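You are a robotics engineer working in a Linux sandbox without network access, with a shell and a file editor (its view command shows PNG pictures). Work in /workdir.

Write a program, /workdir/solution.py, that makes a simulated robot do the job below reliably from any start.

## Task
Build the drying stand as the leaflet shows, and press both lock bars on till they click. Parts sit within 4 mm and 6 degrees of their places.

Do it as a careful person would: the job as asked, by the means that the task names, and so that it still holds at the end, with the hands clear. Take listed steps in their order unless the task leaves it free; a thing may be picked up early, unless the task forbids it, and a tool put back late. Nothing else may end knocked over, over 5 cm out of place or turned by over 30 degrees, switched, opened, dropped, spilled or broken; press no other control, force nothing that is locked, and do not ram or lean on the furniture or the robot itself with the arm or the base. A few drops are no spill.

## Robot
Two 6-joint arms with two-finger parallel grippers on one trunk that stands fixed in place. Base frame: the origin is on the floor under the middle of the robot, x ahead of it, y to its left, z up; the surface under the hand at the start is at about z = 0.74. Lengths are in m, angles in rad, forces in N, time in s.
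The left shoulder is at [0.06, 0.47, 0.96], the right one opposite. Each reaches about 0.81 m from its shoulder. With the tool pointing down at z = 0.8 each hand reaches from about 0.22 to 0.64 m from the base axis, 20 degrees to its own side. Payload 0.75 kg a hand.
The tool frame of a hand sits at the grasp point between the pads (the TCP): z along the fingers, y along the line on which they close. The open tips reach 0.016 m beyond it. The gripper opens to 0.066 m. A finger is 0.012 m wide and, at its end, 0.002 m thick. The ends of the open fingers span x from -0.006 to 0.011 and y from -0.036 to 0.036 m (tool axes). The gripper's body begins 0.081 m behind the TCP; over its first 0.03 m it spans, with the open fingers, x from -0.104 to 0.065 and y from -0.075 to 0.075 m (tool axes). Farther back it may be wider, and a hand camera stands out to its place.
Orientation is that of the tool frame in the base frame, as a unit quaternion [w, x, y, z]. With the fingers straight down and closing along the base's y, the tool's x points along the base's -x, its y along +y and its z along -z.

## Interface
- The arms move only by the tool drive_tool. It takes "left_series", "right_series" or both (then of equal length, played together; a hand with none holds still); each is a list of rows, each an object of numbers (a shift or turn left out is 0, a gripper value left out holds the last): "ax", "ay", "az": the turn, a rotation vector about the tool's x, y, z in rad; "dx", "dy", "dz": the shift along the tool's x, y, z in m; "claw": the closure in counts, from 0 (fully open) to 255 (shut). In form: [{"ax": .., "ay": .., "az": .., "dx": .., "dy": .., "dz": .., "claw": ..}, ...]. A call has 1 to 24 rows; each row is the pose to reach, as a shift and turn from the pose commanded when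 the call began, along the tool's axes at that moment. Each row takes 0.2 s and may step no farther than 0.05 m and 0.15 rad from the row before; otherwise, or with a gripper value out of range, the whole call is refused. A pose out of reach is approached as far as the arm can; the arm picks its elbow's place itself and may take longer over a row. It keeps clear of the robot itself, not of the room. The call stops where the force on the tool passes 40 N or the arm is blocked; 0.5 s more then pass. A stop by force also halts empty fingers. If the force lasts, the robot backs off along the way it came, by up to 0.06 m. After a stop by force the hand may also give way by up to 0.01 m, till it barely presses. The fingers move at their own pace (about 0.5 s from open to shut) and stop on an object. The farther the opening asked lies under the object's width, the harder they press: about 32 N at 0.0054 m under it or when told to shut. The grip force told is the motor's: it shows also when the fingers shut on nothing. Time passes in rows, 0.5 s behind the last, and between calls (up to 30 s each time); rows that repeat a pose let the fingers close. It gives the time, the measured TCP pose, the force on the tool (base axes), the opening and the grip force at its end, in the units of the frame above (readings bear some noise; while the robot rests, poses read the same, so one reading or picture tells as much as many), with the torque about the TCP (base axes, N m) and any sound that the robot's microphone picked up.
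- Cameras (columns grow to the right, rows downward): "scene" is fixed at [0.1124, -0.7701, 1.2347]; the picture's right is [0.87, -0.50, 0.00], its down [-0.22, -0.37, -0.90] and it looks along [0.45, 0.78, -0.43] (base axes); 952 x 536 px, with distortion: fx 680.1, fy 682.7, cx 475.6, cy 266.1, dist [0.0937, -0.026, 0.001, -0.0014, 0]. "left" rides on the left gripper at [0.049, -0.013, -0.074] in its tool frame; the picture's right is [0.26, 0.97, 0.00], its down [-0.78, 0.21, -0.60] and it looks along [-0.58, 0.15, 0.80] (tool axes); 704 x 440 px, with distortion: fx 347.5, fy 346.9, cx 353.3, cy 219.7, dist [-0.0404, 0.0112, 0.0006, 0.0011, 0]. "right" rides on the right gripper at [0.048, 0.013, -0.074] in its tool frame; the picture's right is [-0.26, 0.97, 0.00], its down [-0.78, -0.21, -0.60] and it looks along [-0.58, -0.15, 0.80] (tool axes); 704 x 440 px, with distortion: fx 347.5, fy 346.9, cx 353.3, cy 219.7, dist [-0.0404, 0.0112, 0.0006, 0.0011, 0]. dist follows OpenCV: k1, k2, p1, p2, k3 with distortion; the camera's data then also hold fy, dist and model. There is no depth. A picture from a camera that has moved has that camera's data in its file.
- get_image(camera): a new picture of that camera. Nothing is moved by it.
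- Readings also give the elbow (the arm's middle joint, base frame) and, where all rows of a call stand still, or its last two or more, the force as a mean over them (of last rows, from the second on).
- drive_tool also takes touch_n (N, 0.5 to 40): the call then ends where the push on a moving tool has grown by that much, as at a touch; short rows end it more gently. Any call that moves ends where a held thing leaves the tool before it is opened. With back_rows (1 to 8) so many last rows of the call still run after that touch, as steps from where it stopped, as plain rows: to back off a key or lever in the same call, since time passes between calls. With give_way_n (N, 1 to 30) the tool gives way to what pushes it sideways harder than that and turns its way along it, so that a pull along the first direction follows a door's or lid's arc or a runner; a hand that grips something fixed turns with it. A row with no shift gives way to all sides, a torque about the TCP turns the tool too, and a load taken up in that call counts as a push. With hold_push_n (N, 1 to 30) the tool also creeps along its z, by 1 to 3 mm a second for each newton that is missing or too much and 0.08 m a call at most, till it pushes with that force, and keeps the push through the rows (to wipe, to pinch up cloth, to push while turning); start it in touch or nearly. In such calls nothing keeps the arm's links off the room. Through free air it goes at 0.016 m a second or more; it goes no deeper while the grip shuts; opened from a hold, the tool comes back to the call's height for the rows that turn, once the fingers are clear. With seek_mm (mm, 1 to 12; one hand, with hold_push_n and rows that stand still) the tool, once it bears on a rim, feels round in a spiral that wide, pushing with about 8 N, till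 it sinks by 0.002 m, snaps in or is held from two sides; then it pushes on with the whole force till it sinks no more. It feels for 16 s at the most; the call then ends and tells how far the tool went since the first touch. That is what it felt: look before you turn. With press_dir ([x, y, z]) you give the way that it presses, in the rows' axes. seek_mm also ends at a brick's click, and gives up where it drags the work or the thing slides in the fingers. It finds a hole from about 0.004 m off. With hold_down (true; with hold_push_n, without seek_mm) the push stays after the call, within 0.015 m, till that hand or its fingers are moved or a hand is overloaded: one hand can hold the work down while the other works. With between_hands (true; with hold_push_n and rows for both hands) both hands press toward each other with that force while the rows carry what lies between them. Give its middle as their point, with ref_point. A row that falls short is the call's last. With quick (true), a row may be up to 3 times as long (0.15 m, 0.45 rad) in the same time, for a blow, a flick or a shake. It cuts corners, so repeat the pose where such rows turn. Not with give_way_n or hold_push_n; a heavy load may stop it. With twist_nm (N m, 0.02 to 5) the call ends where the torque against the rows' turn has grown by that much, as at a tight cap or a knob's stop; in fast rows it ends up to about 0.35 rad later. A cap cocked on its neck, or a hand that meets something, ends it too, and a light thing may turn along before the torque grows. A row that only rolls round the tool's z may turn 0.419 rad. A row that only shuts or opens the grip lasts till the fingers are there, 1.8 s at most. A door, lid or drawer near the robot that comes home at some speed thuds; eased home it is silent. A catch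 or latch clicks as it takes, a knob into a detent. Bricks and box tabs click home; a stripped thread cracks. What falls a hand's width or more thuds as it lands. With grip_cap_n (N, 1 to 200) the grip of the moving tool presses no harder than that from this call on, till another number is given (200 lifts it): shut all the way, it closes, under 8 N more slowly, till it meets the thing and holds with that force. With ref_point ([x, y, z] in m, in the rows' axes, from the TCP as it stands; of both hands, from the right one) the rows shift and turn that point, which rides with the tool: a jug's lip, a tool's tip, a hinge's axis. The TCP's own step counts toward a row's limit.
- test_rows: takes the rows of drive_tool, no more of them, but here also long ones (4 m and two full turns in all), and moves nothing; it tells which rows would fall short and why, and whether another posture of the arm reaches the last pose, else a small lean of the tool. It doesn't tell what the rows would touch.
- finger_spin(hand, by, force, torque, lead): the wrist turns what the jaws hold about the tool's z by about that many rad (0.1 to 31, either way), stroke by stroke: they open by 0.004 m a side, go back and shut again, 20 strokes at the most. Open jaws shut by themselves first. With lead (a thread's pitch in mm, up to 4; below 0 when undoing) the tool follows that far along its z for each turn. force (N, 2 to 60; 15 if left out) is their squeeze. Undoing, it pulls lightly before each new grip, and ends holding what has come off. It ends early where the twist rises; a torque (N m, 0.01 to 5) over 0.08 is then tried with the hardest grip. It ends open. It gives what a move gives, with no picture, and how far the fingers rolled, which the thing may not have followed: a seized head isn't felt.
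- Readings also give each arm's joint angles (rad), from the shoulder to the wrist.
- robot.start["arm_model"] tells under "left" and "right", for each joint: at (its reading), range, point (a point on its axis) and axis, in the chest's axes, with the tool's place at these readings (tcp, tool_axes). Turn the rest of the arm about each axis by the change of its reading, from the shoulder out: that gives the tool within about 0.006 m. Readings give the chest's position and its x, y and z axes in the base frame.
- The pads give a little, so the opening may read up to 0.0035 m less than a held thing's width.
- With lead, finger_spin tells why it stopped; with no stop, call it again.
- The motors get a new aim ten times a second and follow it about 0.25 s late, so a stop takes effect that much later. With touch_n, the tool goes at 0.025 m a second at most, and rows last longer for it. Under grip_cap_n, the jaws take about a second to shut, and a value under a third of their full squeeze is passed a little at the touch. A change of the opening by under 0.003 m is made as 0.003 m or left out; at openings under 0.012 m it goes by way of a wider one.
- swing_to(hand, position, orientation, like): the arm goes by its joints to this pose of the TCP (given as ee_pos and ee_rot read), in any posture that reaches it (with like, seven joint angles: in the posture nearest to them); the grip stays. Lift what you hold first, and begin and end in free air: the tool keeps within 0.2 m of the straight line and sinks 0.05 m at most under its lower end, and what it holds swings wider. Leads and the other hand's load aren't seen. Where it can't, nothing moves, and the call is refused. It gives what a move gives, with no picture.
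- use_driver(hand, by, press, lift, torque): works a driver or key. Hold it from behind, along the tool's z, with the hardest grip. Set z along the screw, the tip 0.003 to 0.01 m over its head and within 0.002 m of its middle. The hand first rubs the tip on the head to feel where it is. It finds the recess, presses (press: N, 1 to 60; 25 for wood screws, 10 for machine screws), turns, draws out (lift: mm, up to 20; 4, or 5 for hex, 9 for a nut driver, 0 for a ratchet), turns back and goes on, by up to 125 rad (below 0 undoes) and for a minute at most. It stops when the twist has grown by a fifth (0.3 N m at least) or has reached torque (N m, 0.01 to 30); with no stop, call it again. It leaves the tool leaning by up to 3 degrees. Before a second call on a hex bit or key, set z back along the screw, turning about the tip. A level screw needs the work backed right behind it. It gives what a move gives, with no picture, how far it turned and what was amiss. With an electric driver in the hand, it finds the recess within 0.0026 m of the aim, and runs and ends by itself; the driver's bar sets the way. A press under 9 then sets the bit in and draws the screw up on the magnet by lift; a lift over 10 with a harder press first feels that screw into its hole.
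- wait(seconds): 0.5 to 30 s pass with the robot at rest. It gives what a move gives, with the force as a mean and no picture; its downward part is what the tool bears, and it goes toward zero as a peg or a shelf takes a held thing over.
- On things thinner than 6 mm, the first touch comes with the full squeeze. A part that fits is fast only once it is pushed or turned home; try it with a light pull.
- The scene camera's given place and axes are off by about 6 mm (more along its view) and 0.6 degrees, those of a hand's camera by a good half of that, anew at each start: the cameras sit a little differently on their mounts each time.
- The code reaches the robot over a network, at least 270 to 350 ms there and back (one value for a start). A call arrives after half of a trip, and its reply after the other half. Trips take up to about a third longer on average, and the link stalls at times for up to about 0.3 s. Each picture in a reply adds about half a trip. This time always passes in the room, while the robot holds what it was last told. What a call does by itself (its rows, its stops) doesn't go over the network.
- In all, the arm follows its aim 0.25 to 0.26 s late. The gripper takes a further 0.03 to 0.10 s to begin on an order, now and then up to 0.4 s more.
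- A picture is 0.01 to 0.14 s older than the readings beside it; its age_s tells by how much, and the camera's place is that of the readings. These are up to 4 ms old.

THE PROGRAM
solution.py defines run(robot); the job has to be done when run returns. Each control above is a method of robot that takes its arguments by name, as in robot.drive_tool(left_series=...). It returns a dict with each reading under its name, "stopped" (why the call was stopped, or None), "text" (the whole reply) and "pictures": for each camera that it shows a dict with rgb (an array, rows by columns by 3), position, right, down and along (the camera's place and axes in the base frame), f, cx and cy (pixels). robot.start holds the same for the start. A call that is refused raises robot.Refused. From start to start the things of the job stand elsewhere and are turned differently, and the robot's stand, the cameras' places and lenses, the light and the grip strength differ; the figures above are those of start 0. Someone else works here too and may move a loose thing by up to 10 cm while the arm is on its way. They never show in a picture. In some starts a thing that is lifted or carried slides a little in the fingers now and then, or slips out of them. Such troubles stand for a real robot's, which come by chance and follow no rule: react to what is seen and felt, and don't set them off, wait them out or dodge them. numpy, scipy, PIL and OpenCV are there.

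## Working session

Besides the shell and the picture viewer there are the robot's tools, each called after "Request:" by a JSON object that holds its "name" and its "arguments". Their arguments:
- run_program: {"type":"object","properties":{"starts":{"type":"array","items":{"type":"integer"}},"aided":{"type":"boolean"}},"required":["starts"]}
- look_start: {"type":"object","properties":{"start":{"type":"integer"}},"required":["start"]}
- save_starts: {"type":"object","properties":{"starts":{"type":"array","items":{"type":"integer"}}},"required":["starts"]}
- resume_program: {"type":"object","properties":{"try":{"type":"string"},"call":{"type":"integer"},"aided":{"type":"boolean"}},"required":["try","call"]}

Start 0 reads:
clock: 0.0
left_ee_pos: [0.3887, 0.1489, 0.9611]
left_ee_rot: [-0.006, 0.002, 1.0, 0.004]
left_force: [-0.2, 0.7, -0.1]
left_wrist_torque: [0.01, -0.02, -0.02]
left_finger_gap: 0.0661
left_finger_force: 0.1
left_joint angles: [0.773, 0.384, 0.0, 1.372, 0.002, 1.401, 0.768]
left_elbow: [0.1801, 0.3531, 1.216]
right_ee_pos: [0.3553, -0.2193, 1.0124]
right_ee_rot: [-0.004, -0.002, 1.0, -0.005]
right_force: [0.2, 0.1, -0.5]
right_wrist_torque: [-0.02, 0.05, -0.01]
right_finger_gap: 0.0661
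right_finger_force: 0.0
right_joint angles: [0.705, 0.112, 0.0, 1.59, -0.002, 1.454, 0.7]
right_elbow: [0.1311, -0.4098, 1.2509]
chest position: [-0.0, 0.0001, 0.96]
chest axes: [[1.0, 0.0, 0.0], [0.0, 1.0, 0.0], [0.0, 0.0, 1.0]]
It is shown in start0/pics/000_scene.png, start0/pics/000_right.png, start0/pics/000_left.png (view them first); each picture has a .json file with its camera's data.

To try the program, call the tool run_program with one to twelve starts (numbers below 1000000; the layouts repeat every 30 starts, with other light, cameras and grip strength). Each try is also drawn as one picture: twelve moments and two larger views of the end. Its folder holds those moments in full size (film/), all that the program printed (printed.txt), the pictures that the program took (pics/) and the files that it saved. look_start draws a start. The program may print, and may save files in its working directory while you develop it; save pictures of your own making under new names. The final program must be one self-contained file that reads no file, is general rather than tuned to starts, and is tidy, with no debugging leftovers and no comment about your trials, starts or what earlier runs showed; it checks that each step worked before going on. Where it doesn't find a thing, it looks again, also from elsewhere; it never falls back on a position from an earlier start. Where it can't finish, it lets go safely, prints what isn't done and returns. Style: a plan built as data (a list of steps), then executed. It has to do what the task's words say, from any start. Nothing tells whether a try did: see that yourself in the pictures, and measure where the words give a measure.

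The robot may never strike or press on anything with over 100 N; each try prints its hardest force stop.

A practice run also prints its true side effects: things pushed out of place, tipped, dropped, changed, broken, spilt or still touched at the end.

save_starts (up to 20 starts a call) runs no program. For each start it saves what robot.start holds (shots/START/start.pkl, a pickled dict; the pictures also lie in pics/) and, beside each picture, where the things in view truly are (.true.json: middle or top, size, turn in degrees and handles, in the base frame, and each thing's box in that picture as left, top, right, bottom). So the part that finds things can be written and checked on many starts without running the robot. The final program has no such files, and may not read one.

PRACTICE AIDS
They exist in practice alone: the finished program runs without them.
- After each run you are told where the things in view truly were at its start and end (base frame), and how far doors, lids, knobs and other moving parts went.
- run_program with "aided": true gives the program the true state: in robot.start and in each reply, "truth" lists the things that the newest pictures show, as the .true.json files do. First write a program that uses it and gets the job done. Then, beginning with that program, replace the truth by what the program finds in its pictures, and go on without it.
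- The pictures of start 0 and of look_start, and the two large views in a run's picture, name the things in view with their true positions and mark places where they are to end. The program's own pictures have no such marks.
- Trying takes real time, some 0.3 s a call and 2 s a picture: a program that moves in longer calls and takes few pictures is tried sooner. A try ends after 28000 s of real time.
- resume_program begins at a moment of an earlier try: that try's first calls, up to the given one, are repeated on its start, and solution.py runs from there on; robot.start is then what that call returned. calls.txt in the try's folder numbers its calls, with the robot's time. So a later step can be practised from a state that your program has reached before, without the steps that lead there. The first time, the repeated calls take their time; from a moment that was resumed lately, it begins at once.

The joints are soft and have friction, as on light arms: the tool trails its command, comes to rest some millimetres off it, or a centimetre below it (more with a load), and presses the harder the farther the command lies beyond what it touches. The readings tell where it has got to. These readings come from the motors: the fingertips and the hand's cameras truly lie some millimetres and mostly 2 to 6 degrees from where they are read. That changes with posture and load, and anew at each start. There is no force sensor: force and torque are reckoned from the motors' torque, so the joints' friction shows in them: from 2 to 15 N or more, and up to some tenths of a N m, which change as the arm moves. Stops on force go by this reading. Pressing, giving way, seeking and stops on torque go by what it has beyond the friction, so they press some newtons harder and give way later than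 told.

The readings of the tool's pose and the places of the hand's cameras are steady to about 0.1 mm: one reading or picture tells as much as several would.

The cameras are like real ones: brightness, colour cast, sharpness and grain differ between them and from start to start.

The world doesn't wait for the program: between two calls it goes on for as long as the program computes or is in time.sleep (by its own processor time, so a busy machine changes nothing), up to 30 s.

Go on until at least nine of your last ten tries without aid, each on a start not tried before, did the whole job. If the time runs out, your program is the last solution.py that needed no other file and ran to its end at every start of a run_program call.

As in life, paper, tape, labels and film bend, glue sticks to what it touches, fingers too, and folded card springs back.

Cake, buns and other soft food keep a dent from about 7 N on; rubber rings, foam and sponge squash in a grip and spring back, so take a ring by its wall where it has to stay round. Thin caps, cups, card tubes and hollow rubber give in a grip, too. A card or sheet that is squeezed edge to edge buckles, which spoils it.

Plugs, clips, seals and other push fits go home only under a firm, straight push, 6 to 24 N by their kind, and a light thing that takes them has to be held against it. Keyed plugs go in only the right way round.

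```bash
cd /workdir && ls -laR . | head -50 && cat start0/pics/*.json; nproc; free -g; python3 -c "import cv2, scipy, numpy; print(cv2.__version__, scipy.__version__, numpy.__version__)"; pip list 2>/dev/null
```

```text
.:
total 16
drwxr-xr-x  4 agent agent 4096 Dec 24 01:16 .
drwxr-xr-x 22 root  root  4096 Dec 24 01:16 ..
drwxr-xr-x  2 agent agent 4096 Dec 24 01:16 pics
drwxr-xr-x  3 agent agent 4096 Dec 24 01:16 start0

./pics:
total 8
drwxr-xr-x 2 agent agent 4096 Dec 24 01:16 .
drwxr-xr-x 4 agent agent 4096 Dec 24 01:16 ..

./start0:
total 12
drwxr-xr-x 3 agent agent 4096 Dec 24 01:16 .
drwxr-xr-x 4 agent agent 4096 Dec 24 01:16 ..
drwxr-xr-x 2 agent agent 4096 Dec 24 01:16 pics

./start0/pics:
total 1456
drwxr-xr-x 2 agent agent   4096 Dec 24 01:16 .
drwxr-xr-x 3 agent agent   4096 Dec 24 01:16 ..
-rw-r--r-- 1 agent agent    273 Jan  1  1970 000_left.json
-rw-r--r-- 1 agent agent 361537 Jan  1  1970 000_left.png
-rw-r--r-- 1 agent agent    278 Jan  1  1970 000_right.json
-rw-r--r-- 1 agent agent 383966 Jan  1  1970 000_right.png
-rw-r--r-- 1 agent agent    276 Jan  1  1970 000_scene.json
-rw-r--r-- 1 agent agent 720292 Jan  1  1970 000_scene.png
{"position": [0.3417, 0.1357, 1.0348], "right": [-0.252, 0.9676, 0.0119], "down": [0.7832, 0.1968, 0.5898], "along": [0.5684, 0.158, -0.8075], "f": 347.5, "cx": 353.3, "cy": 219.7, "fy": 346.9, "dist": [-0.0404, 0.0112, 0.0006, 0.0011, 0], "model": "radial", "age_s": 0.11}{"position": [0.3077, -0.2058, 1.0867], "right": [0.2536, 0.9673, -0.0118], "down": [0.781, -0.1974, 0.5926], "along": [0.5708, -0.1595, -0.8054], "f": 347.5, "cx": 353.3, "cy": 219.7, "fy": 346.9, "dist": [-0.0404, 0.0112, 0.0006, 0.0011, 0], "model": "radial", "age_s": 0.124}{"position": [0.1124, -0.7701, 1.2347], "right": [0.8656, -0.5007, 0.0], "down":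 [-0.2166, -0.3745, -0.9016], "along": [0.4515, 0.7804, -0.4326], "f": 680.1, "cx": 475.6, "cy": 266.1, "fy": 682.7, "dist": [0.0937, -0.026, 0.001, -0.0014, 0], "model": "radial", "age_s": 0.102}2
               total        used        free      shared  buff/cache   available
Mem:               3           0           3           0           0           3
Swap:              0           0           0
4.12.0 1.16.1 2.3.5
```

View /workdir/start0/pics/000_scene.png

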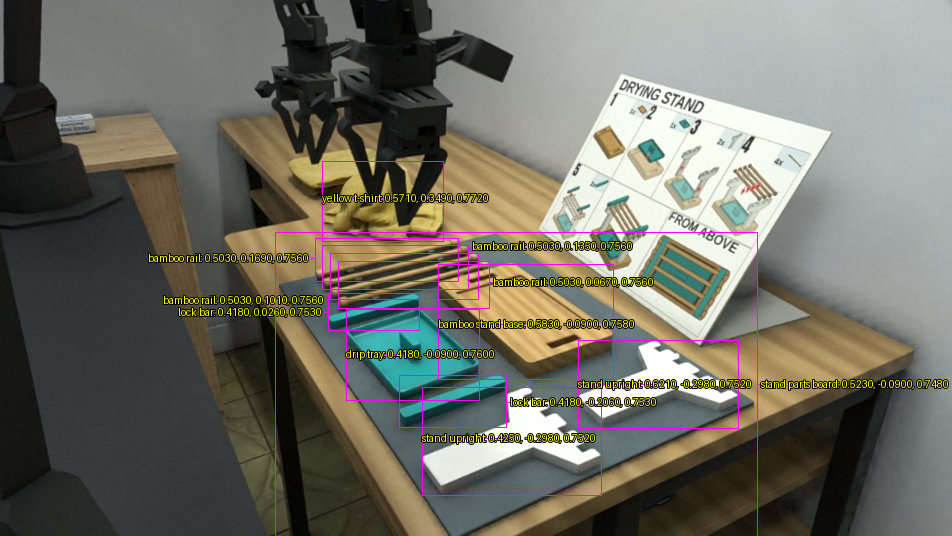

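View /workdir/start0/pics/000_right.png

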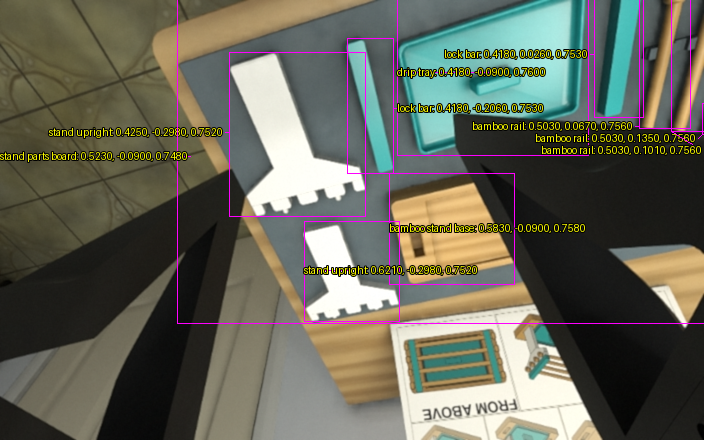

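View /workdir/start0/pics/000_left.png

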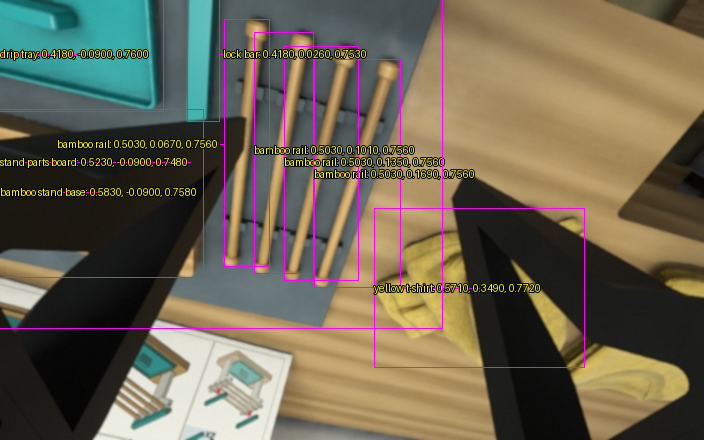

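Request:
{"name": "save_starts", "arguments": {"starts": [0,1,2,3,4,5,6,7,8,9,10,11,12,13,14,15,16,17,18,19]}}

```text
shots/0: start.pkl, pics/000_scene.true.json, pics/000_right.true.json, pics/000_left.true.json
shots/1: start.pkl, pics/000_scene.true.json, pics/000_right.true.json, pics/000_left.true.json
shots/2: start.pkl, pics/000_scene.true.json, pics/000_right.true.json, pics/000_left.true.json
shots/3: start.pkl, pics/000_scene.true.json, pics/000_right.true.json, pics/000_left.true.json
shots/4: start.pkl, pics/000_scene.true.json, pics/000_right.true.json, pics/000_left.true.json
shots/5: start.pkl, pics/000_scene.true.json, pics/000_right.true.json, pics/000_left.true.json
shots/6: start.pkl, pics/000_scene.true.json, pics/000_right.true.json, pics/000_left.true.json
shots/7: start.pkl, pics/000_scene.true.json, pics/000_right.true.json, pics/000_left.true.json
shots/8: start.pkl, pics/000_scene.true.json, pics/000_right.true.json, pics/000_left.true.json
shots/9: start.pkl, pics/000_scene.true.json, pics/000_right.true.json, pics/000_left.true.json
shots/10: start.pkl, pics/000_scene.true.json, pics/000_right.true.json, pics/000_left.true.json
shots/11: start.pkl, pics/000_scene.true.json, pics/000_right.true.json, pics/000_left.true.json
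shots/12: start.pkl, pics/000_scene.true.json, pics/000_right.true.json, pics/000_left.true.json
shots/13: start.pkl, pics/000_scene.true.json, pics/000_right.true.json, pics/000_left.true.json
shots/14: start.pkl, pics/000_scene.true.json, pics/000_right.true.json, pics/000_left.true.json
shots/15: start.pkl, pics/000_scene.true.json, pics/000_right.true.json, pics/000_left.true.json
shots/16: start.pkl, pics/000_scene.true.json, pics/000_right.true.json, pics/000_left.true.json
shots/17: start.pkl, pics/000_scene.true.json, pics/000_right.true.json, pics/000_left.true.json
shots/18: start.pkl, pics/000_scene.true.json, pics/000_right.true.json, pics/000_left.true.json
shots/19: start.pkl, pics/000_scene.true.json, pics/000_right.true.json, pics/000_left.true.json
```

```bash
cd /workdir && ls -R shots/0; cat shots/0/pics/000_scene.true.json; python3 -c "
import pickle
d=pickle.load(open('shots/0/start.pkl','rb'))
for k,v in d.items():
    if k!='pictures': print(k,':',v)
for k,v in d['pictures'].items(): print(k,{a:(b if a!='rgb' else b.shape) for a,b in v.items()})
"
```

```text
shots/0:
pics
start.pkl

shots/0/pics:
000_left.json
000_left.png
000_left.true.json
000_right.json
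000_right.png
000_right.true.json
000_scene.json
000_scene.png
000_scene.true.json
{"time_s": 0.0, "things": [{"name": "bamboo stand base", "centre": [0.583, -0.09, 0.758], "size": [0.24, 0.132, 0.024], "yaw": -90.0, "tilt": 0, "foot_top_z": [0.746, 0.77], "box": [438, 264, 613, 379]}, {"name": "drip tray", "centre": [0.418, -0.09, 0.76], "size": [0.16, 0.11, 0.028], "yaw": -88.0, "tilt": 0, "foot_top_z": [0.746, 0.774], "box": [346, 309, 479, 400]}, {"name": "stand upright", "centre": [0.425, -0.298, 0.752], "size": [0.012, 0.13, 0.165], "yaw": 2.0, "tilt": 90, "foot_top_z": [0.746, 0.758], "box": [422, 387, 601, 495]}, {"name": "stand upright", "centre": [0.621, -0.298, 0.752], "size": [0.012, 0.13, 0.165], "yaw": 2.0, "tilt": 90, "foot_top_z": [0.746, 0.758], "box": [578, 340, 738, 428]}, {"name": "bamboo rail", "centre": [0.503, 0.169, 0.756], "size": [0.244, 0.016, 0.016], "yaw": 0.0, "tilt": 9, "foot_top_z": [0.747, 0.765], "box": [315, 238, 458, 281]}, {"name": "bamboo rail", "centre": [0.503, 0.135, 0.756], "size": [0.244, 0.016, 0.016], "yaw": 0.0, "tilt": 9, "foot_top_z": [0.747, 0.765], "box": [322, 245, 468, 289]}, {"name": "bamboo rail", "centre": [0.503, 0.101, 0.756], "size": [0.244, 0.016, 0.016], "yaw": 0.0, "tilt": 9, "foot_top_z": [0.747, 0.765], "box": [330, 253, 478, 299]}, {"name": "bamboo rail", "centre": [0.503, 0.067, 0.756], "size": [0.244, 0.016, 0.016], "yaw": 0.0, "tilt": 9, "foot_top_z": [0.747, 0.765], "box": [338, 261, 489, 308]}, {"name": "lock bar", "centre": [0.418, 0.026, 0.753], "size": [0.016, 0.13, 0.014], "yaw": -90.0, "tilt": 0, "foot_top_z": [0.746, 0.76], "box": [328, 293, 419, 330]}, {"name": "lock bar", "centre": [0.418, -0.206, 0.753], "size": [0.016, 0.13, 0.014], "yaw": -90.0, "tilt": 0, "foot_top_z": [0.746, 0.76], "box":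 [399, 375, 506, 427]}, {"name": "yellow t-shirt", "centre": [0.571, 0.349, 0.772], "corners": [[0.47, 0.4, 0.744], [0.618, 0.232, 0.748], [0.67, 0.305, 0.742], [0.5, 0.449, 0.744]], "top_z": 0.851, "own_corners": [[0.492, 0.345, 0.741], [0.564, 0.353, 0.741], [0.62, 0.251, 0.741], [0.516, 0.426, 0.741]], "lies_open": 0.2, "neck": [0.655, 0.327, 0.745], "box": [322, 161, 443, 241]}, {"name": "stand parts board", "centre": [0.523, -0.09, 0.748], "size": [0.56, 0.39, 0.016], "yaw": -90.0, "tilt": 0, "foot_top_z": [0.74, 0.756], "box": [275, 232, 757, 541]}]}stopped : None
text : clock: 0.0
left_ee_pos: [0.3887, 0.1489, 0.9611]
left_ee_rot: [-0.006, 0.002, 1.0, 0.004]
left_force: [-0.2, 0.7, -0.1]
left_wrist_torque: [0.01, -0.02, -0.02]
left_finger_gap: 0.0661
left_finger_force: 0.1
left_joint angles: [0.773, 0.384, 0.0, 1.372, 0.002, 1.401, 0.768]
left_elbow: [0.1801, 0.3531, 1.216]
right_ee_pos: [0.3553, -0.2193, 1.0124]
right_ee_rot: [-0.004, -0.002, 1.0, -0.005]
right_force: [0.2, 0.1, -0.5]
right_wrist_torque: [-0.02, 0.05, -0.01]
right_finger_gap: 0.0661
right_finger_force: 0.0
right_joint angles: [0.705, 0.112, 0.0, 1.59, -0.002, 1.454, 0.7]
right_elbow: [0.1311, -0.4098, 1.2509]
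chest position: [-0.0, 0.0001, 0.96]
chest axes: [[1.0, 0.0, 0.0], [0.0, 1.0, 0.0], [0.0, 0.0, 1.0]]
clock : 0.0
left_ee_pos : [0.3887, 0.1489, 0.9611]
left_ee_rot : [-0.006, 0.002, 1.0, 0.004]
left_force : [-0.2, 0.7, -0.1]
left_wrist_torque : [0.01, -0.02, -0.02]
left_finger_gap : 0.0661
left_finger_force : 0.1
left_joint angles : [0.773, 0.384, 0.0, 1.372, 0.002, 1.401, 0.768]
left_elbow : [0.1801, 0.3531, 1.216]
right_ee_pos : [0.3553, -0.2193, 1.0124]
right_ee_rot : [-0.004, -0.002, 1.0, -0.005]
right_force : [0.2, 0.1, -0.5]
right_wrist_torque : [-0.02, 0.05, -0.01]
right_finger_gap : 0.0661
right_finger_force : 0.0
right_joint angles : [0.705, 0.112, 0.0, 1.59, -0.002, 1.454, 0.7]
right_elbow : [0.1311, -0.4098, 1.2509]
chest position : [-0.0, 0.0001, 0.96]
chest axes : [[1.0, 0.0, 0.0], [0.0, 1.0, 0.0], [0.0, 0.0, 1.0]]
arm_model : {'left': {'at': [0.77248, 0.38362, 0.0, 1.37183, 0.00209, 1.40202, 0.76812], 'range': [[-3.05433, 3.05433], [-1.81514, 1.22173], [0.0, 0.0], [0.03491, 3.10669], [-3.05433, 3.05433], [-1.8326, 2.19911], [-3.05433, 3.05433]], 'point': [[0.06, 0.47, -0.0481], [0.06, 0.47, 0.0], [0.06, 0.47, 0.0], [0.18, 0.3531, 0.2559], [0.3208, 0.2159, 0.2192], [0.3912, 0.1473, 0.2008], [0.3898, 0.1483, 0.0961]], 'axis': [[0.0, 0.0, -1.0], [0.6979, 0.7162, 0.0], [0.0, 0.0, 0.0], [0.6979, 0.7162, 0.0], [-0.7041, 0.686, 0.1836], [0.6976, 0.7165, -0.0021], [0.0128, -0.0096, 0.9999]], 'slides': [False, False, False, False, False, False, False], 'tcp': [0.3887, 0.1492, 0.0011], 'tool_axes': [[-0.9999, 0.0032, 0.0121], [0.0033, 0.9999, 0.0096], [-0.012, 0.0096, -0.9999]]}, 'right': {'at': [0.70476, 0.11188, 0.0, 1.59034, -0.00122, 1.45334, 0.7004], 'range': [[-3.05433, 3.05433], [-1.81514, 1.22173], [0.0, 0.0], [0.03491, 3.10669], [-3.05433, 3.05433], [-1.8326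, 2.19911], [-3.05433, 3.05433]], 'point': [[0.06, -0.47, -0.048], [0.06, -0.47, 0.0], [0.06, -0.47, 0.0], [0.1306, -0.41, 0.2915], [0.2816, -0.2815, 0.2653], [0.3571, -0.2173, 0.2522], [0.3561, -0.2183, 0.1474]], 'axis': [[0.0, 0.0, 1.0], [-0.6479, 0.7618, 0.0], [0.0, 0.0, 0.0], [-0.6479, 0.7618, 0.0], [0.7552, 0.6423, -0.131], [-0.648, 0.7617, -0.0011], [-0.0098, -0.0099, -0.9999]], 'slides': [False, False, False, False, False, False, False], 'tcp': [0.3552, -0.2193, 0.0525], 'tool_axes': [[-1.0, -0.0037, 0.0091], [-0.0038, 0.9999, -0.0098], [-0.009, -0.0099, -0.9999]]}}
scene {'position': array([ 0.1124, -0.7701,  1.2347]), 'right': array([ 0.8656, -0.5007,  0.    ]), 'down': array([-0.2166, -0.3745, -0.9016]), 'along': array([ 0.4515,  0.7804, -0.4326]), 'f': 680.1, 'cx': 475.6, 'cy': 266.1, 'fy': 682.7, 'dist': array([ 0.0937, -0.026 ,  0.001 , -0.0014,  0.    ]), 'model': 'radial', 'age_s': 0.102, 'rgb': (536, 952, 3)}
right {'position': array([ 0.3077, -0.2058,  1.0867]), 'right': array([ 0.2536,  0.9673, -0.0118]), 'down': array([ 0.781 , -0.1974,  0.5926]), 'along': array([ 0.5708, -0.1595, -0.8054]), 'f': 347.5, 'cx': 353.3, 'cy': 219.7, 'fy': 346.9, 'dist': array([-0.0404,  0.0112,  0.0006,  0.0011,  0.    ]), 'model': 'radial', 'age_s': 0.124, 'rgb': (440, 704, 3)}
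left {'position': array([0.3417, 0.1357, 1.0348]), 'right': array([-0.252 ,  0.9676,  0.0119]), 'down': array([0.7832, 0.1968, 0.5898]), 'along': array([ 0.5684,  0.158 , -0.8075]), 'f': 347.5, 'cx': 353.3, 'cy': 219.7, 'fy': 346.9, 'dist': array([-0.0404,  0.0112,  0.0006,  0.0011,  0.    ]), 'model': 'radial', 'age_s': 0.11, 'rgb': (440, 704, 3)}
```

Request:
{"name": "save_starts", "arguments": {"starts": [20,21,22,23,24,25,26,27,28,29]}}

```text
shots/20: start.pkl, pics/000_scene.true.json, pics/000_right.true.json, pics/000_left.true.json
shots/21: start.pkl, pics/000_scene.true.json, pics/000_right.true.json, pics/000_left.true.json
shots/22: start.pkl, pics/000_scene.true.json, pics/000_right.true.json, pics/000_left.true.json
shots/23: start.pkl, pics/000_scene.true.json, pics/000_right.true.json, pics/000_left.true.json
shots/24: start.pkl, pics/000_scene.true.json, pics/000_right.true.json, pics/000_left.true.json
shots/25: start.pkl, pics/000_scene.true.json, pics/000_right.true.json, pics/000_left.true.json
shots/26: start.pkl, pics/000_scene.true.json, pics/000_right.true.json, pics/000_left.true.json
shots/27: start.pkl, pics/000_scene.true.json, pics/000_right.true.json, pics/000_left.true.json
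shots/28: start.pkl, pics/000_scene.true.json, pics/000_right.true.json, pics/000_left.true.json
shots/29: start.pkl, pics/000_scene.true.json, pics/000_right.true.json, pics/000_left.true.json
```

```bash
cd /workdir && mkdir -p dev && python3 -c "
import json,pickle
for s in range(30):
    t=json.load(open(f'shots/{s}/pics/000_scene.true.json'))
    d=pickle.load(open(f'shots/{s}/start.pkl','rb'))
    print('---',s, d['left_ee_pos'],d['right_ee_pos'],d['chest position'],d['pictures']['scene']['position'],d['pictures']['scene']['along'],d['pictures']['scene']['f'], d['arm_model']['left']['point'][1],d['arm_model']['right']['point'][1])
    for th in t['things']:
        print('   ',th['name'],th['centre'],th.get('size'),th.get('yaw'),th.get('tilt'),th.get('foot_top_z'))
" > dev/all.txt; head -150 dev/all.txt
```

```text
--- 0 [0.3887, 0.1489, 0.9611] [0.3553, -0.2193, 1.0124] [-0.0, 0.0001, 0.96] [ 0.1124 -0.7701  1.2347] [ 0.4515  0.7804 -0.4326] 680.1 [0.06, 0.47, 0.0] [0.06, -0.47, 0.0]
    bamboo stand base [0.583, -0.09, 0.758] [0.24, 0.132, 0.024] -90.0 0 [0.746, 0.77]
    drip tray [0.418, -0.09, 0.76] [0.16, 0.11, 0.028] -88.0 0 [0.746, 0.774]
    stand upright [0.425, -0.298, 0.752] [0.012, 0.13, 0.165] 2.0 90 [0.746, 0.758]
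    stand upright [0.621, -0.298, 0.752] [0.012, 0.13, 0.165] 2.0 90 [0.746, 0.758]
    bamboo rail [0.503, 0.169, 0.756] [0.244, 0.016, 0.016] 0.0 9 [0.747, 0.765]
    bamboo rail [0.503, 0.135, 0.756] [0.244, 0.016, 0.016] 0.0 9 [0.747, 0.765]
    bamboo rail [0.503, 0.101, 0.756] [0.244, 0.016, 0.016] 0.0 9 [0.747, 0.765]
    bamboo rail [0.503, 0.067, 0.756] [0.244, 0.016, 0.016] 0.0 9 [0.747, 0.765]
    lock bar [0.418, 0.026, 0.753] [0.016, 0.13, 0.014] -90.0 0 [0.746, 0.76]
    lock bar [0.418, -0.206, 0.753] [0.016, 0.13, 0.014] -90.0 0 [0.746, 0.76]
    yellow t-shirt [0.571, 0.349, 0.772] None None None None
    stand parts board [0.523, -0.09, 0.748] [0.56, 0.39, 0.016] -90.0 0 [0.74, 0.756]
--- 1 [0.3144, 0.1609, 1.0433] [0.3397, -0.0934, 0.9942] [0.0001, 0.0001, 0.9601] [0.0501 1.0095 1.3496] [ 0.3307 -0.8536 -0.4026] 702.9 [0.06, 0.47, 0.0] [0.06, -0.47, 0.0]
    bamboo stand base [0.593, -0.044, 0.758] [0.24, 0.132, 0.024] -83.0 0 [0.746, 0.77]
    drip tray [0.318, -0.04, 0.76] [0.16, 0.11, 0.028] -88.0 0 [0.746, 0.774]
    stand upright [0.325, -0.248, 0.752] [0.012, 0.13, 0.165] 3.0 90 [0.746, 0.758]
    stand upright [0.521, -0.248, 0.752] [0.012, 0.13, 0.165] 3.0 90 [0.746, 0.758]
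    bamboo rail [0.403, 0.219, 0.756] [0.244, 0.016, 0.016] 0.0 9 [0.747, 0.765]
    bamboo rail [0.403, 0.185, 0.756] [0.244, 0.016, 0.016] 0.0 9 [0.747, 0.765]
    bamboo rail [0.403, 0.151, 0.756] [0.244, 0.016, 0.016] 0.0 9 [0.747, 0.765]
    bamboo rail [0.403, 0.117, 0.756] [0.244, 0.016, 0.016] 0.0 9 [0.747, 0.765]
    lock bar [0.318, 0.076, 0.753] [0.016, 0.13, 0.014] -90.0 0 [0.746, 0.76]
    lock bar [0.318, -0.156, 0.753] [0.016, 0.13, 0.014] -90.0 0 [0.746, 0.76]
    stand parts board [0.423, -0.04, 0.748] [0.56, 0.39, 0.016] -90.0 0 [0.74, 0.756]
    yellow t-shirt [0.471, 0.399, 0.772] None None None None
--- 2 [0.3167, 0.1578, 1.0708] [0.2745, -0.0887, 1.0855] [0.0001, 0.0001, 0.9599] [0.1846 0.7407 1.1705] [ 0.2635 -0.8919 -0.3676] 663.9 [0.06, 0.47, 0.0] [0.06, -0.47, 0.0]
    bamboo stand base [0.483, -0.04, 0.758] [0.24, 0.132, 0.024] -90.0 0 [0.746, 0.77]
    drip tray [0.318, -0.04, 0.76] [0.16, 0.11, 0.028] -88.0 0 [0.746, 0.774]
    stand upright [0.326, -0.248, 0.752] [0.012, 0.13, 0.165] 2.0 90 [0.746, 0.758]
    stand upright [0.522, -0.248, 0.752] [0.012, 0.13, 0.165] 2.0 90 [0.746, 0.758]
    bamboo rail [0.403, 0.219, 0.756] [0.244, 0.016, 0.016] 0.0 9 [0.747, 0.765]
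    bamboo rail [0.403, 0.185, 0.756] [0.244, 0.016, 0.016] 0.0 9 [0.747, 0.765]
    bamboo rail [0.403, 0.151, 0.756] [0.244, 0.016, 0.016] 0.0 9 [0.747, 0.765]
    bamboo rail [0.403, 0.117, 0.756] [0.244, 0.016, 0.016] 0.0 9 [0.747, 0.765]
    lock bar [0.318, 0.076, 0.753] [0.016, 0.13, 0.014] -90.0 0 [0.746, 0.76]
    lock bar [0.318, -0.156, 0.753] [0.016, 0.13, 0.014] -90.0 0 [0.746, 0.76]
    stand parts board [0.423, -0.04, 0.748] [0.56, 0.39, 0.016] -90.0 0 [0.74, 0.756]
    yellow t-shirt [0.471, 0.4, 0.772] None None None None
--- 3 [0.3206, 0.1495, 1.0183] [0.3306, -0.1213, 1.0211] [0.0001, 0.0, 0.96] [0.2659 0.7154 1.2692] [ 0.1521 -0.8614 -0.4846] 662.2 [0.06, 0.47, 0.0] [0.06, -0.47, 0.0]
    bamboo stand base [0.483, -0.04, 0.758] [0.24, 0.132, 0.024] -90.0 0 [0.746, 0.77]
    drip tray [0.345, -0.044, 0.76] [0.16, 0.11, 0.028] -88.0 0 [0.746, 0.774]
    stand upright [0.326, -0.248, 0.752] [0.012, 0.13, 0.165] 2.0 90 [0.746, 0.758]
    stand upright [0.522, -0.248, 0.752] [0.012, 0.13, 0.165] 2.0 90 [0.746, 0.758]
    bamboo rail [0.403, 0.219, 0.756] [0.244, 0.016, 0.016] 0.0 9 [0.747, 0.765]
    bamboo rail [0.403, 0.185, 0.756] [0.244, 0.016, 0.016] 0.0 9 [0.747, 0.765]
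    bamboo rail [0.403, 0.151, 0.756] [0.244, 0.016, 0.016] 0.0 9 [0.747, 0.765]
    bamboo rail [0.403, 0.117, 0.756] [0.244, 0.016, 0.016] 0.0 9 [0.747, 0.765]
    lock bar [0.318, 0.076, 0.753] [0.016, 0.13, 0.014] -90.0 0 [0.746, 0.76]
    lock bar [0.318, -0.156, 0.753] [0.016, 0.13, 0.014] -90.0 0 [0.746, 0.76]
    stand parts board [0.423, -0.04, 0.748] [0.56, 0.39, 0.016] -90.0 0 [0.74, 0.756]
    yellow t-shirt [0.471, 0.4, 0.772] None None None None
--- 4 [0.3746, 0.3457, 1.0878] [0.347, -0.0546, 0.96] [0.0, -0.0002, 0.9599] [ 0.1887 -1.0522  1.2784] [ 0.203   0.9204 -0.3341] 702.9 [0.06, 0.47, 0.0] [0.06, -0.47, 0.0]
    bamboo stand base [0.533, 0.06, 0.758] [0.24, 0.132, 0.024] -90.0 0 [0.746, 0.77]
    drip tray [0.368, 0.06, 0.76] [0.16, 0.11, 0.028] -88.0 0 [0.746, 0.774]
    stand upright [0.375, -0.148, 0.752] [0.012, 0.13, 0.165] 2.0 90 [0.746, 0.758]
    stand upright [0.571, -0.148, 0.752] [0.012, 0.13, 0.165] 2.0 90 [0.746, 0.758]
    bamboo rail [0.453, 0.319, 0.756] [0.244, 0.016, 0.016] 0.0 9 [0.747, 0.765]
    bamboo rail [0.453, 0.285, 0.756] [0.244, 0.016, 0.016] 0.0 9 [0.747, 0.765]
    bamboo rail [0.453, 0.251, 0.756] [0.244, 0.016, 0.016] 0.0 9 [0.747, 0.765]
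    bamboo rail [0.453, 0.217, 0.756] [0.244, 0.016, 0.016] 0.0 9 [0.747, 0.765]
    lock bar [0.368, 0.176, 0.753] [0.016, 0.13, 0.014] -90.0 0 [0.746, 0.76]
    lock bar [0.368, -0.056, 0.753] [0.016, 0.13, 0.014] -90.0 0 [0.746, 0.76]
    stand parts board [0.473, 0.06, 0.748] [0.56, 0.39, 0.016] -90.0 0 [0.74, 0.756]
    yellow t-shirt [0.521, 0.499, 0.772] None None None None
    blue mailer right front ear [0.509, -0.034, 0.541] None None None None
--- 5 [0.3288, 0.1279, 1.0455] [0.2686, -0.106, 1.0703] [-0.0001, 0.0, 0.96] [0.1647 0.6793 1.0655] [ 0.3527 -0.9061 -0.2338] 700.7 [0.06, 0.47, 0.0] [0.06, -0.47, 0.0]
    bamboo stand base [0.591, -0.075, 0.758] [0.24, 0.132, 0.024] -10.0 0 [0.746, 0.77]
    drip tray [0.368, -0.09, 0.76] [0.16, 0.11, 0.028] -88.0 0 [0.746, 0.774]
    stand upright [0.375, -0.298, 0.752] [0.012, 0.13, 0.165] 2.0 90 [0.746, 0.758]
    stand upright [0.571, -0.298, 0.752] [0.012, 0.13, 0.165] 2.0 90 [0.746, 0.758]
    bamboo rail [0.453, 0.169, 0.756] [0.244, 0.016, 0.016] 0.0 9 [0.747, 0.765]
    bamboo rail [0.453, 0.135, 0.756] [0.244, 0.016, 0.016] 0.0 9 [0.747, 0.765]
    bamboo rail [0.453, 0.101, 0.756] [0.244, 0.016, 0.016] 0.0 9 [0.747, 0.765]
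    bamboo rail [0.453, 0.067, 0.756] [0.244, 0.016, 0.016] 0.0 9 [0.747, 0.765]
    lock bar [0.368, 0.026, 0.753] [0.016, 0.13, 0.014] -90.0 0 [0.746, 0.76]
    lock bar [0.368, -0.206, 0.753] [0.016, 0.13, 0.014] -90.0 0 [0.746, 0.76]
    stand parts board [0.473, -0.09, 0.748] [0.56, 0.39, 0.016] -90.0 0 [0.74, 0.756]
    yellow t-shirt [0.521, 0.349, 0.772] None None None None
--- 6 [0.3251, 0.1358, 0.9882] [0.3644, -0.2035, 1.0334] [-0.0001, 0.0, 0.96] [0.0966 0.7448 1.1484] [ 0.3877 -0.8592 -0.3338] 675.5 [0.06, 0.47, 0.0] [0.06, -0.47, 0.0]
    bamboo stand base [0.545, -0.039, 0.758] [0.24, 0.132, 0.024] 177.0 0 [0.746, 0.77]
    drip tray [0.318, -0.04, 0.76] [0.16, 0.11, 0.028] -88.0 0 [0.746, 0.774]
    stand upright [0.326, -0.248, 0.752] [0.012, 0.13, 0.165] 4.0 90 [0.746, 0.758]
    stand upright [0.522, -0.248, 0.752] [0.012, 0.13, 0.165] 4.0 90 [0.746, 0.758]
    bamboo rail [0.468, 0.261, 0.748] [0.244, 0.016, 0.016] -178.0 0 [0.74, 0.756]
    bamboo rail [0.403, 0.185, 0.756] [0.244, 0.016, 0.016] 0.0 9 [0.747, 0.765]
    bamboo rail [0.403, 0.151, 0.756] [0.244, 0.016, 0.016] 0.0 9 [0.747, 0.765]
    bamboo rail [0.403, 0.117, 0.756] [0.244, 0.016, 0.016] 0.0 9 [0.747, 0.765]
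    lock bar [0.538, -0.149, 0.753] [0.016, 0.13, 0.014] -96.0 0 [0.746, 0.76]
    lock bar [0.318, -0.156, 0.753] [0.016, 0.13, 0.014] -90.0 0 [0.746, 0.76]
    stand parts board [0.423, -0.04, 0.748] [0.56, 0.39, 0.016] -90.0 0 [0.74, 0.756]
    yellow t-shirt [0.471, 0.4, 0.772] None None None None
--- 7 [0.3493, 0.0438, 0.9599] [0.3529, -0.2235, 1.078] [0.0, 0.0002, 0.9599] [ 0.2654 -0.9623  1.0803] [ 0.1269  0.9622 -0.241 ] 702.9 [0.06, 0.47, 0.0] [0.06, -0.47, 0.0]
    bamboo stand base [0.483, -0.14, 0.758] [0.24, 0.132, 0.024] -90.0 0 [0.746, 0.77]
    drip tray [0.318, -0.14, 0.76] [0.16, 0.11, 0.028] -88.0 0 [0.746, 0.774]
    stand upright [0.326, -0.348, 0.752] [0.012, 0.13, 0.165] 2.0 90 [0.746, 0.758]
    stand upright [0.522, -0.348, 0.752] [0.012, 0.13, 0.165] 2.0 90 [0.746, 0.758]
    bamboo rail [0.403, 0.119, 0.756] [0.244, 0.016, 0.016] 0.0 9 [0.747, 0.765]
    bamboo rail [0.403, 0.085, 0.756] [0.244, 0.016, 0.016] 0.0 9 [0.747, 0.765]
    bamboo rail [0.403, 0.051, 0.756] [0.244, 0.016, 0.016] 0.0 9 [0.747, 0.765]
    bamboo rail [0.403, 0.017, 0.756] [0.244, 0.016, 0.016] 0.0 9 [0.747, 0.765]
    lock bar [0.318, -0.024, 0.753] [0.016, 0.13, 0.014] -90.0 0 [0.746, 0.76]
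    lock bar [0.318, -0.256, 0.753] [0.016, 0.13, 0.014] -90.0 0 [0.746, 0.76]
    stand parts board [0.423, -0.14, 0.748] [0.56, 0.39, 0.016] -90.0 0 [0.74, 0.756]
    yellow t-shirt [0.471, 0.3, 0.772] None None None None
--- 8 [0.3509, 0.226, 0.996] [0.3466, -0.06, 0.96] [-0.0, 0.0001, 0.9601] [0.0412 1.127  1.1504] [ 0.3344 -0.9095 -0.247 ] 702.9 [0.06, 0.47, 0.0] [0.06, -0.47, 0.0]
    bamboo stand base [0.483, 0.01, 0.758] [0.24, 0.132, 0.024] -90.0 0 [0.746, 0.77]
    drip tray [0.318, 0.01, 0.76] [0.16, 0.11, 0.028] -88.0 0 [0.746, 0.774]
    stand upright [0.325, -0.198, 0.752] [0.012, 0.13, 0.165] 2.0 90 [0.746, 0.758]
    stand upright [0.521, -0.198, 0.752] [0.012, 0.13, 0.165] 2.0 90 [0.746, 0.758]
    bamboo rail [0.403, 0.269, 0.756] [0.244, 0.016, 0.016] 0.0 9 [0.747, 0.765]
    bamboo rail [0.403, 0.235, 0.756] [0.244, 0.016, 0.016] 0.0 9 [0.747, 0.765]
    bamboo rail [0.403, 0.201, 0.756] [0.244, 0.016, 0.016] 0.0 9 [0.747, 0.765]
    bamboo rail [0.403, 0.167, 0.756] [0.244, 0.016, 0.016] 0.0 9 [0.747, 0.765]
    lock bar [0.318, 0.126, 0.753] [0.016, 0.13, 0.014] -90.0 0 [0.746, 0.76]
    lock bar [0.318, -0.106, 0.753] [0.016, 0.13, 0.014] -90.0 0 [0.746, 0.76]
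    stand parts board [0.423, 0.01, 0.748] [0.56, 0.39, 0.016] -90.0 0 [0.74, 0.756]
    yellow t-shirt [0.471, 0.449, 0.772] None None None None
    drying stand leaflet [0.757, 0.056, 0.873] [0.42, 0.193, 0.265] -89.0 0 [0.74, 1.005]
--- 9 [0.3719, 0.1892, 1.0193] [0.3371, -0.1037, 1.035] [-0.0001, 0.0, 0.9599] [ 0.078  -0.8067  1.1259] [ 0.4478  0.8442 -0.2946] 702.9 [0.06, 0.47, 0.0] [0.06, -0.47, 0.0]
    bamboo stand base [0.483, -0.04, 0.758] [0.24, 0.132, 0.024] -90.0 0 [0.746, 0.77]
    drip tray [0.318, -0.04, 0.76] [0.16, 0.11, 0.028] -88.0 0 [0.746, 0.774]
    stand upright [0.325, -0.248, 0.752] [0.012, 0.13, 0.165] 2.0 90 [0.746, 0.758]
    stand upright [0.521, -0.248, 0.752] [0.012, 0.13, 0.165] 2.0 90 [0.746, 0.758]
    bamboo rail [0.403, 0.219, 0.756] [0.244, 0.016, 0.016] 0.0 9 [0.747, 0.765]
    bamboo rail [0.403, 0.185, 0.756] [0.244, 0.016, 0.016] 0.0 9 [0.747, 0.765]
    bamboo rail [0.403, 0.151, 0.756] [0.244, 0.016, 0.016] 0.0 9 [0.747, 0.765]
    bamboo rail [0.403, 0.117, 0.756] [0.244, 0.016, 0.016] 0.0 9 [0.747, 0.765]
    lock bar [0.318, 0.076, 0.753] [0.016, 0.13, 0.014] -90.0 0 [0.746, 0.76]
    lock bar [0.318, -0.156, 0.753] [0.016, 0.13, 0.014] -90.0 0 [0.746, 0.76]
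    stand parts board [0.423, -0.04, 0.748] [0.56, 0.39, 0.016] -90.0 0 [0.74, 0.756]
    yellow t-shirt [0.471, 0.399, 0.772] None None None None
    drying stand leaflet [0.753, 0.051, 0.873] [0.42, 0.193, 0.265] -95.0 0 [0.74, 1.005]
--- 10 [0.2776, 0.0799, 1.0487] [0.3223, -0.1437, 1.0215] [0.0001, -0.0, 0.96] [0.1921 0.6729 1.1758] [ 0.3137 -0.8701 -0.3801] 644.0 [0.06, 0.47, 0.0] [0.06, -0.47, 0.0]
    bamboo stand base [0.583, -0.09, 0.758] [0.24, 0.132, 0.024] -90.0 0 [0.746, 0.77]
    drip tray [0.418, -0.09, 0.76] [0.16, 0.11, 0.028] -88.0 0 [0.746, 0.774]
    stand upright [0.425, -0.298, 0.752] [0.012, 0.13, 0.165] 2.0 90 [0.746, 0.758]
    stand upright [0.621, -0.298, 0.752] [0.012, 0.13, 0.165] 2.0 90 [0.746, 0.758]
    bamboo rail [0.477, 0.194, 0.751] [0.244, 0.016, 0.016] -176.0 1 [0.74, 0.762]
    bamboo rail [0.503, 0.135, 0.756] [0.244, 0.016, 0.016] 0.0 9 [0.747, 0.765]
    bamboo rail [0.503, 0.101, 0.756] [0.244, 0.016, 0.016] 0.0 9 [0.747, 0.765]
    bamboo rail [0.503, 0.067, 0.756] [0.244, 0.016, 0.016] 0.0 9 [0.747, 0.765]
    lock bar [0.418, 0.026, 0.753] [0.016, 0.13, 0.014] -90.0 0 [0.746, 0.76]
    lock bar [0.418, -0.206, 0.753] [0.016, 0.13, 0.014] -90.0 0 [0.746, 0.76]
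    stand parts board [0.523, -0.09, 0.748] [0.56, 0.39, 0.016] -90.0 0 [0.74, 0.756]
--- 11 [0.4128, 0.3084, 1.0355] [0.3493, -0.0463, 0.9961] [-0.0, 0.0001, 0.9601] [ 0.1241 -1.0748  1.1239] [ 0.2759  0.9412 -0.1951] 702.9 [0.06, 0.47, 0.0] [0.06, -0.47, 0.0]
    bamboo stand base [0.533, 0.06, 0.758] [0.24, 0.132, 0.024] -90.0 0 [0.746, 0.77]
    drip tray [0.362, 0.079, 0.76] [0.16, 0.11, 0.028] 8.0 0 [0.746, 0.774]
    stand upright [0.375, -0.148, 0.752] [0.012, 0.13, 0.165] 2.0 90 [0.746, 0.758]
    stand upright [0.571, -0.148, 0.752] [0.012, 0.13, 0.165] 2.0 90 [0.746, 0.758]
```

```bash
cd /workdir && python3 -c "
from PIL import Image
for k in range(5):
    W=Image.new('RGB',(952*2,536*3))
    for i in range(6):
        s=k*6+i
        W.paste(Image.open(f'shots/{s}/pics/000_scene.png'),((i%2)*952,(i//2)*536))
    W.save(f'dev/m{k}.png')
"
```

```text
(no output)
```

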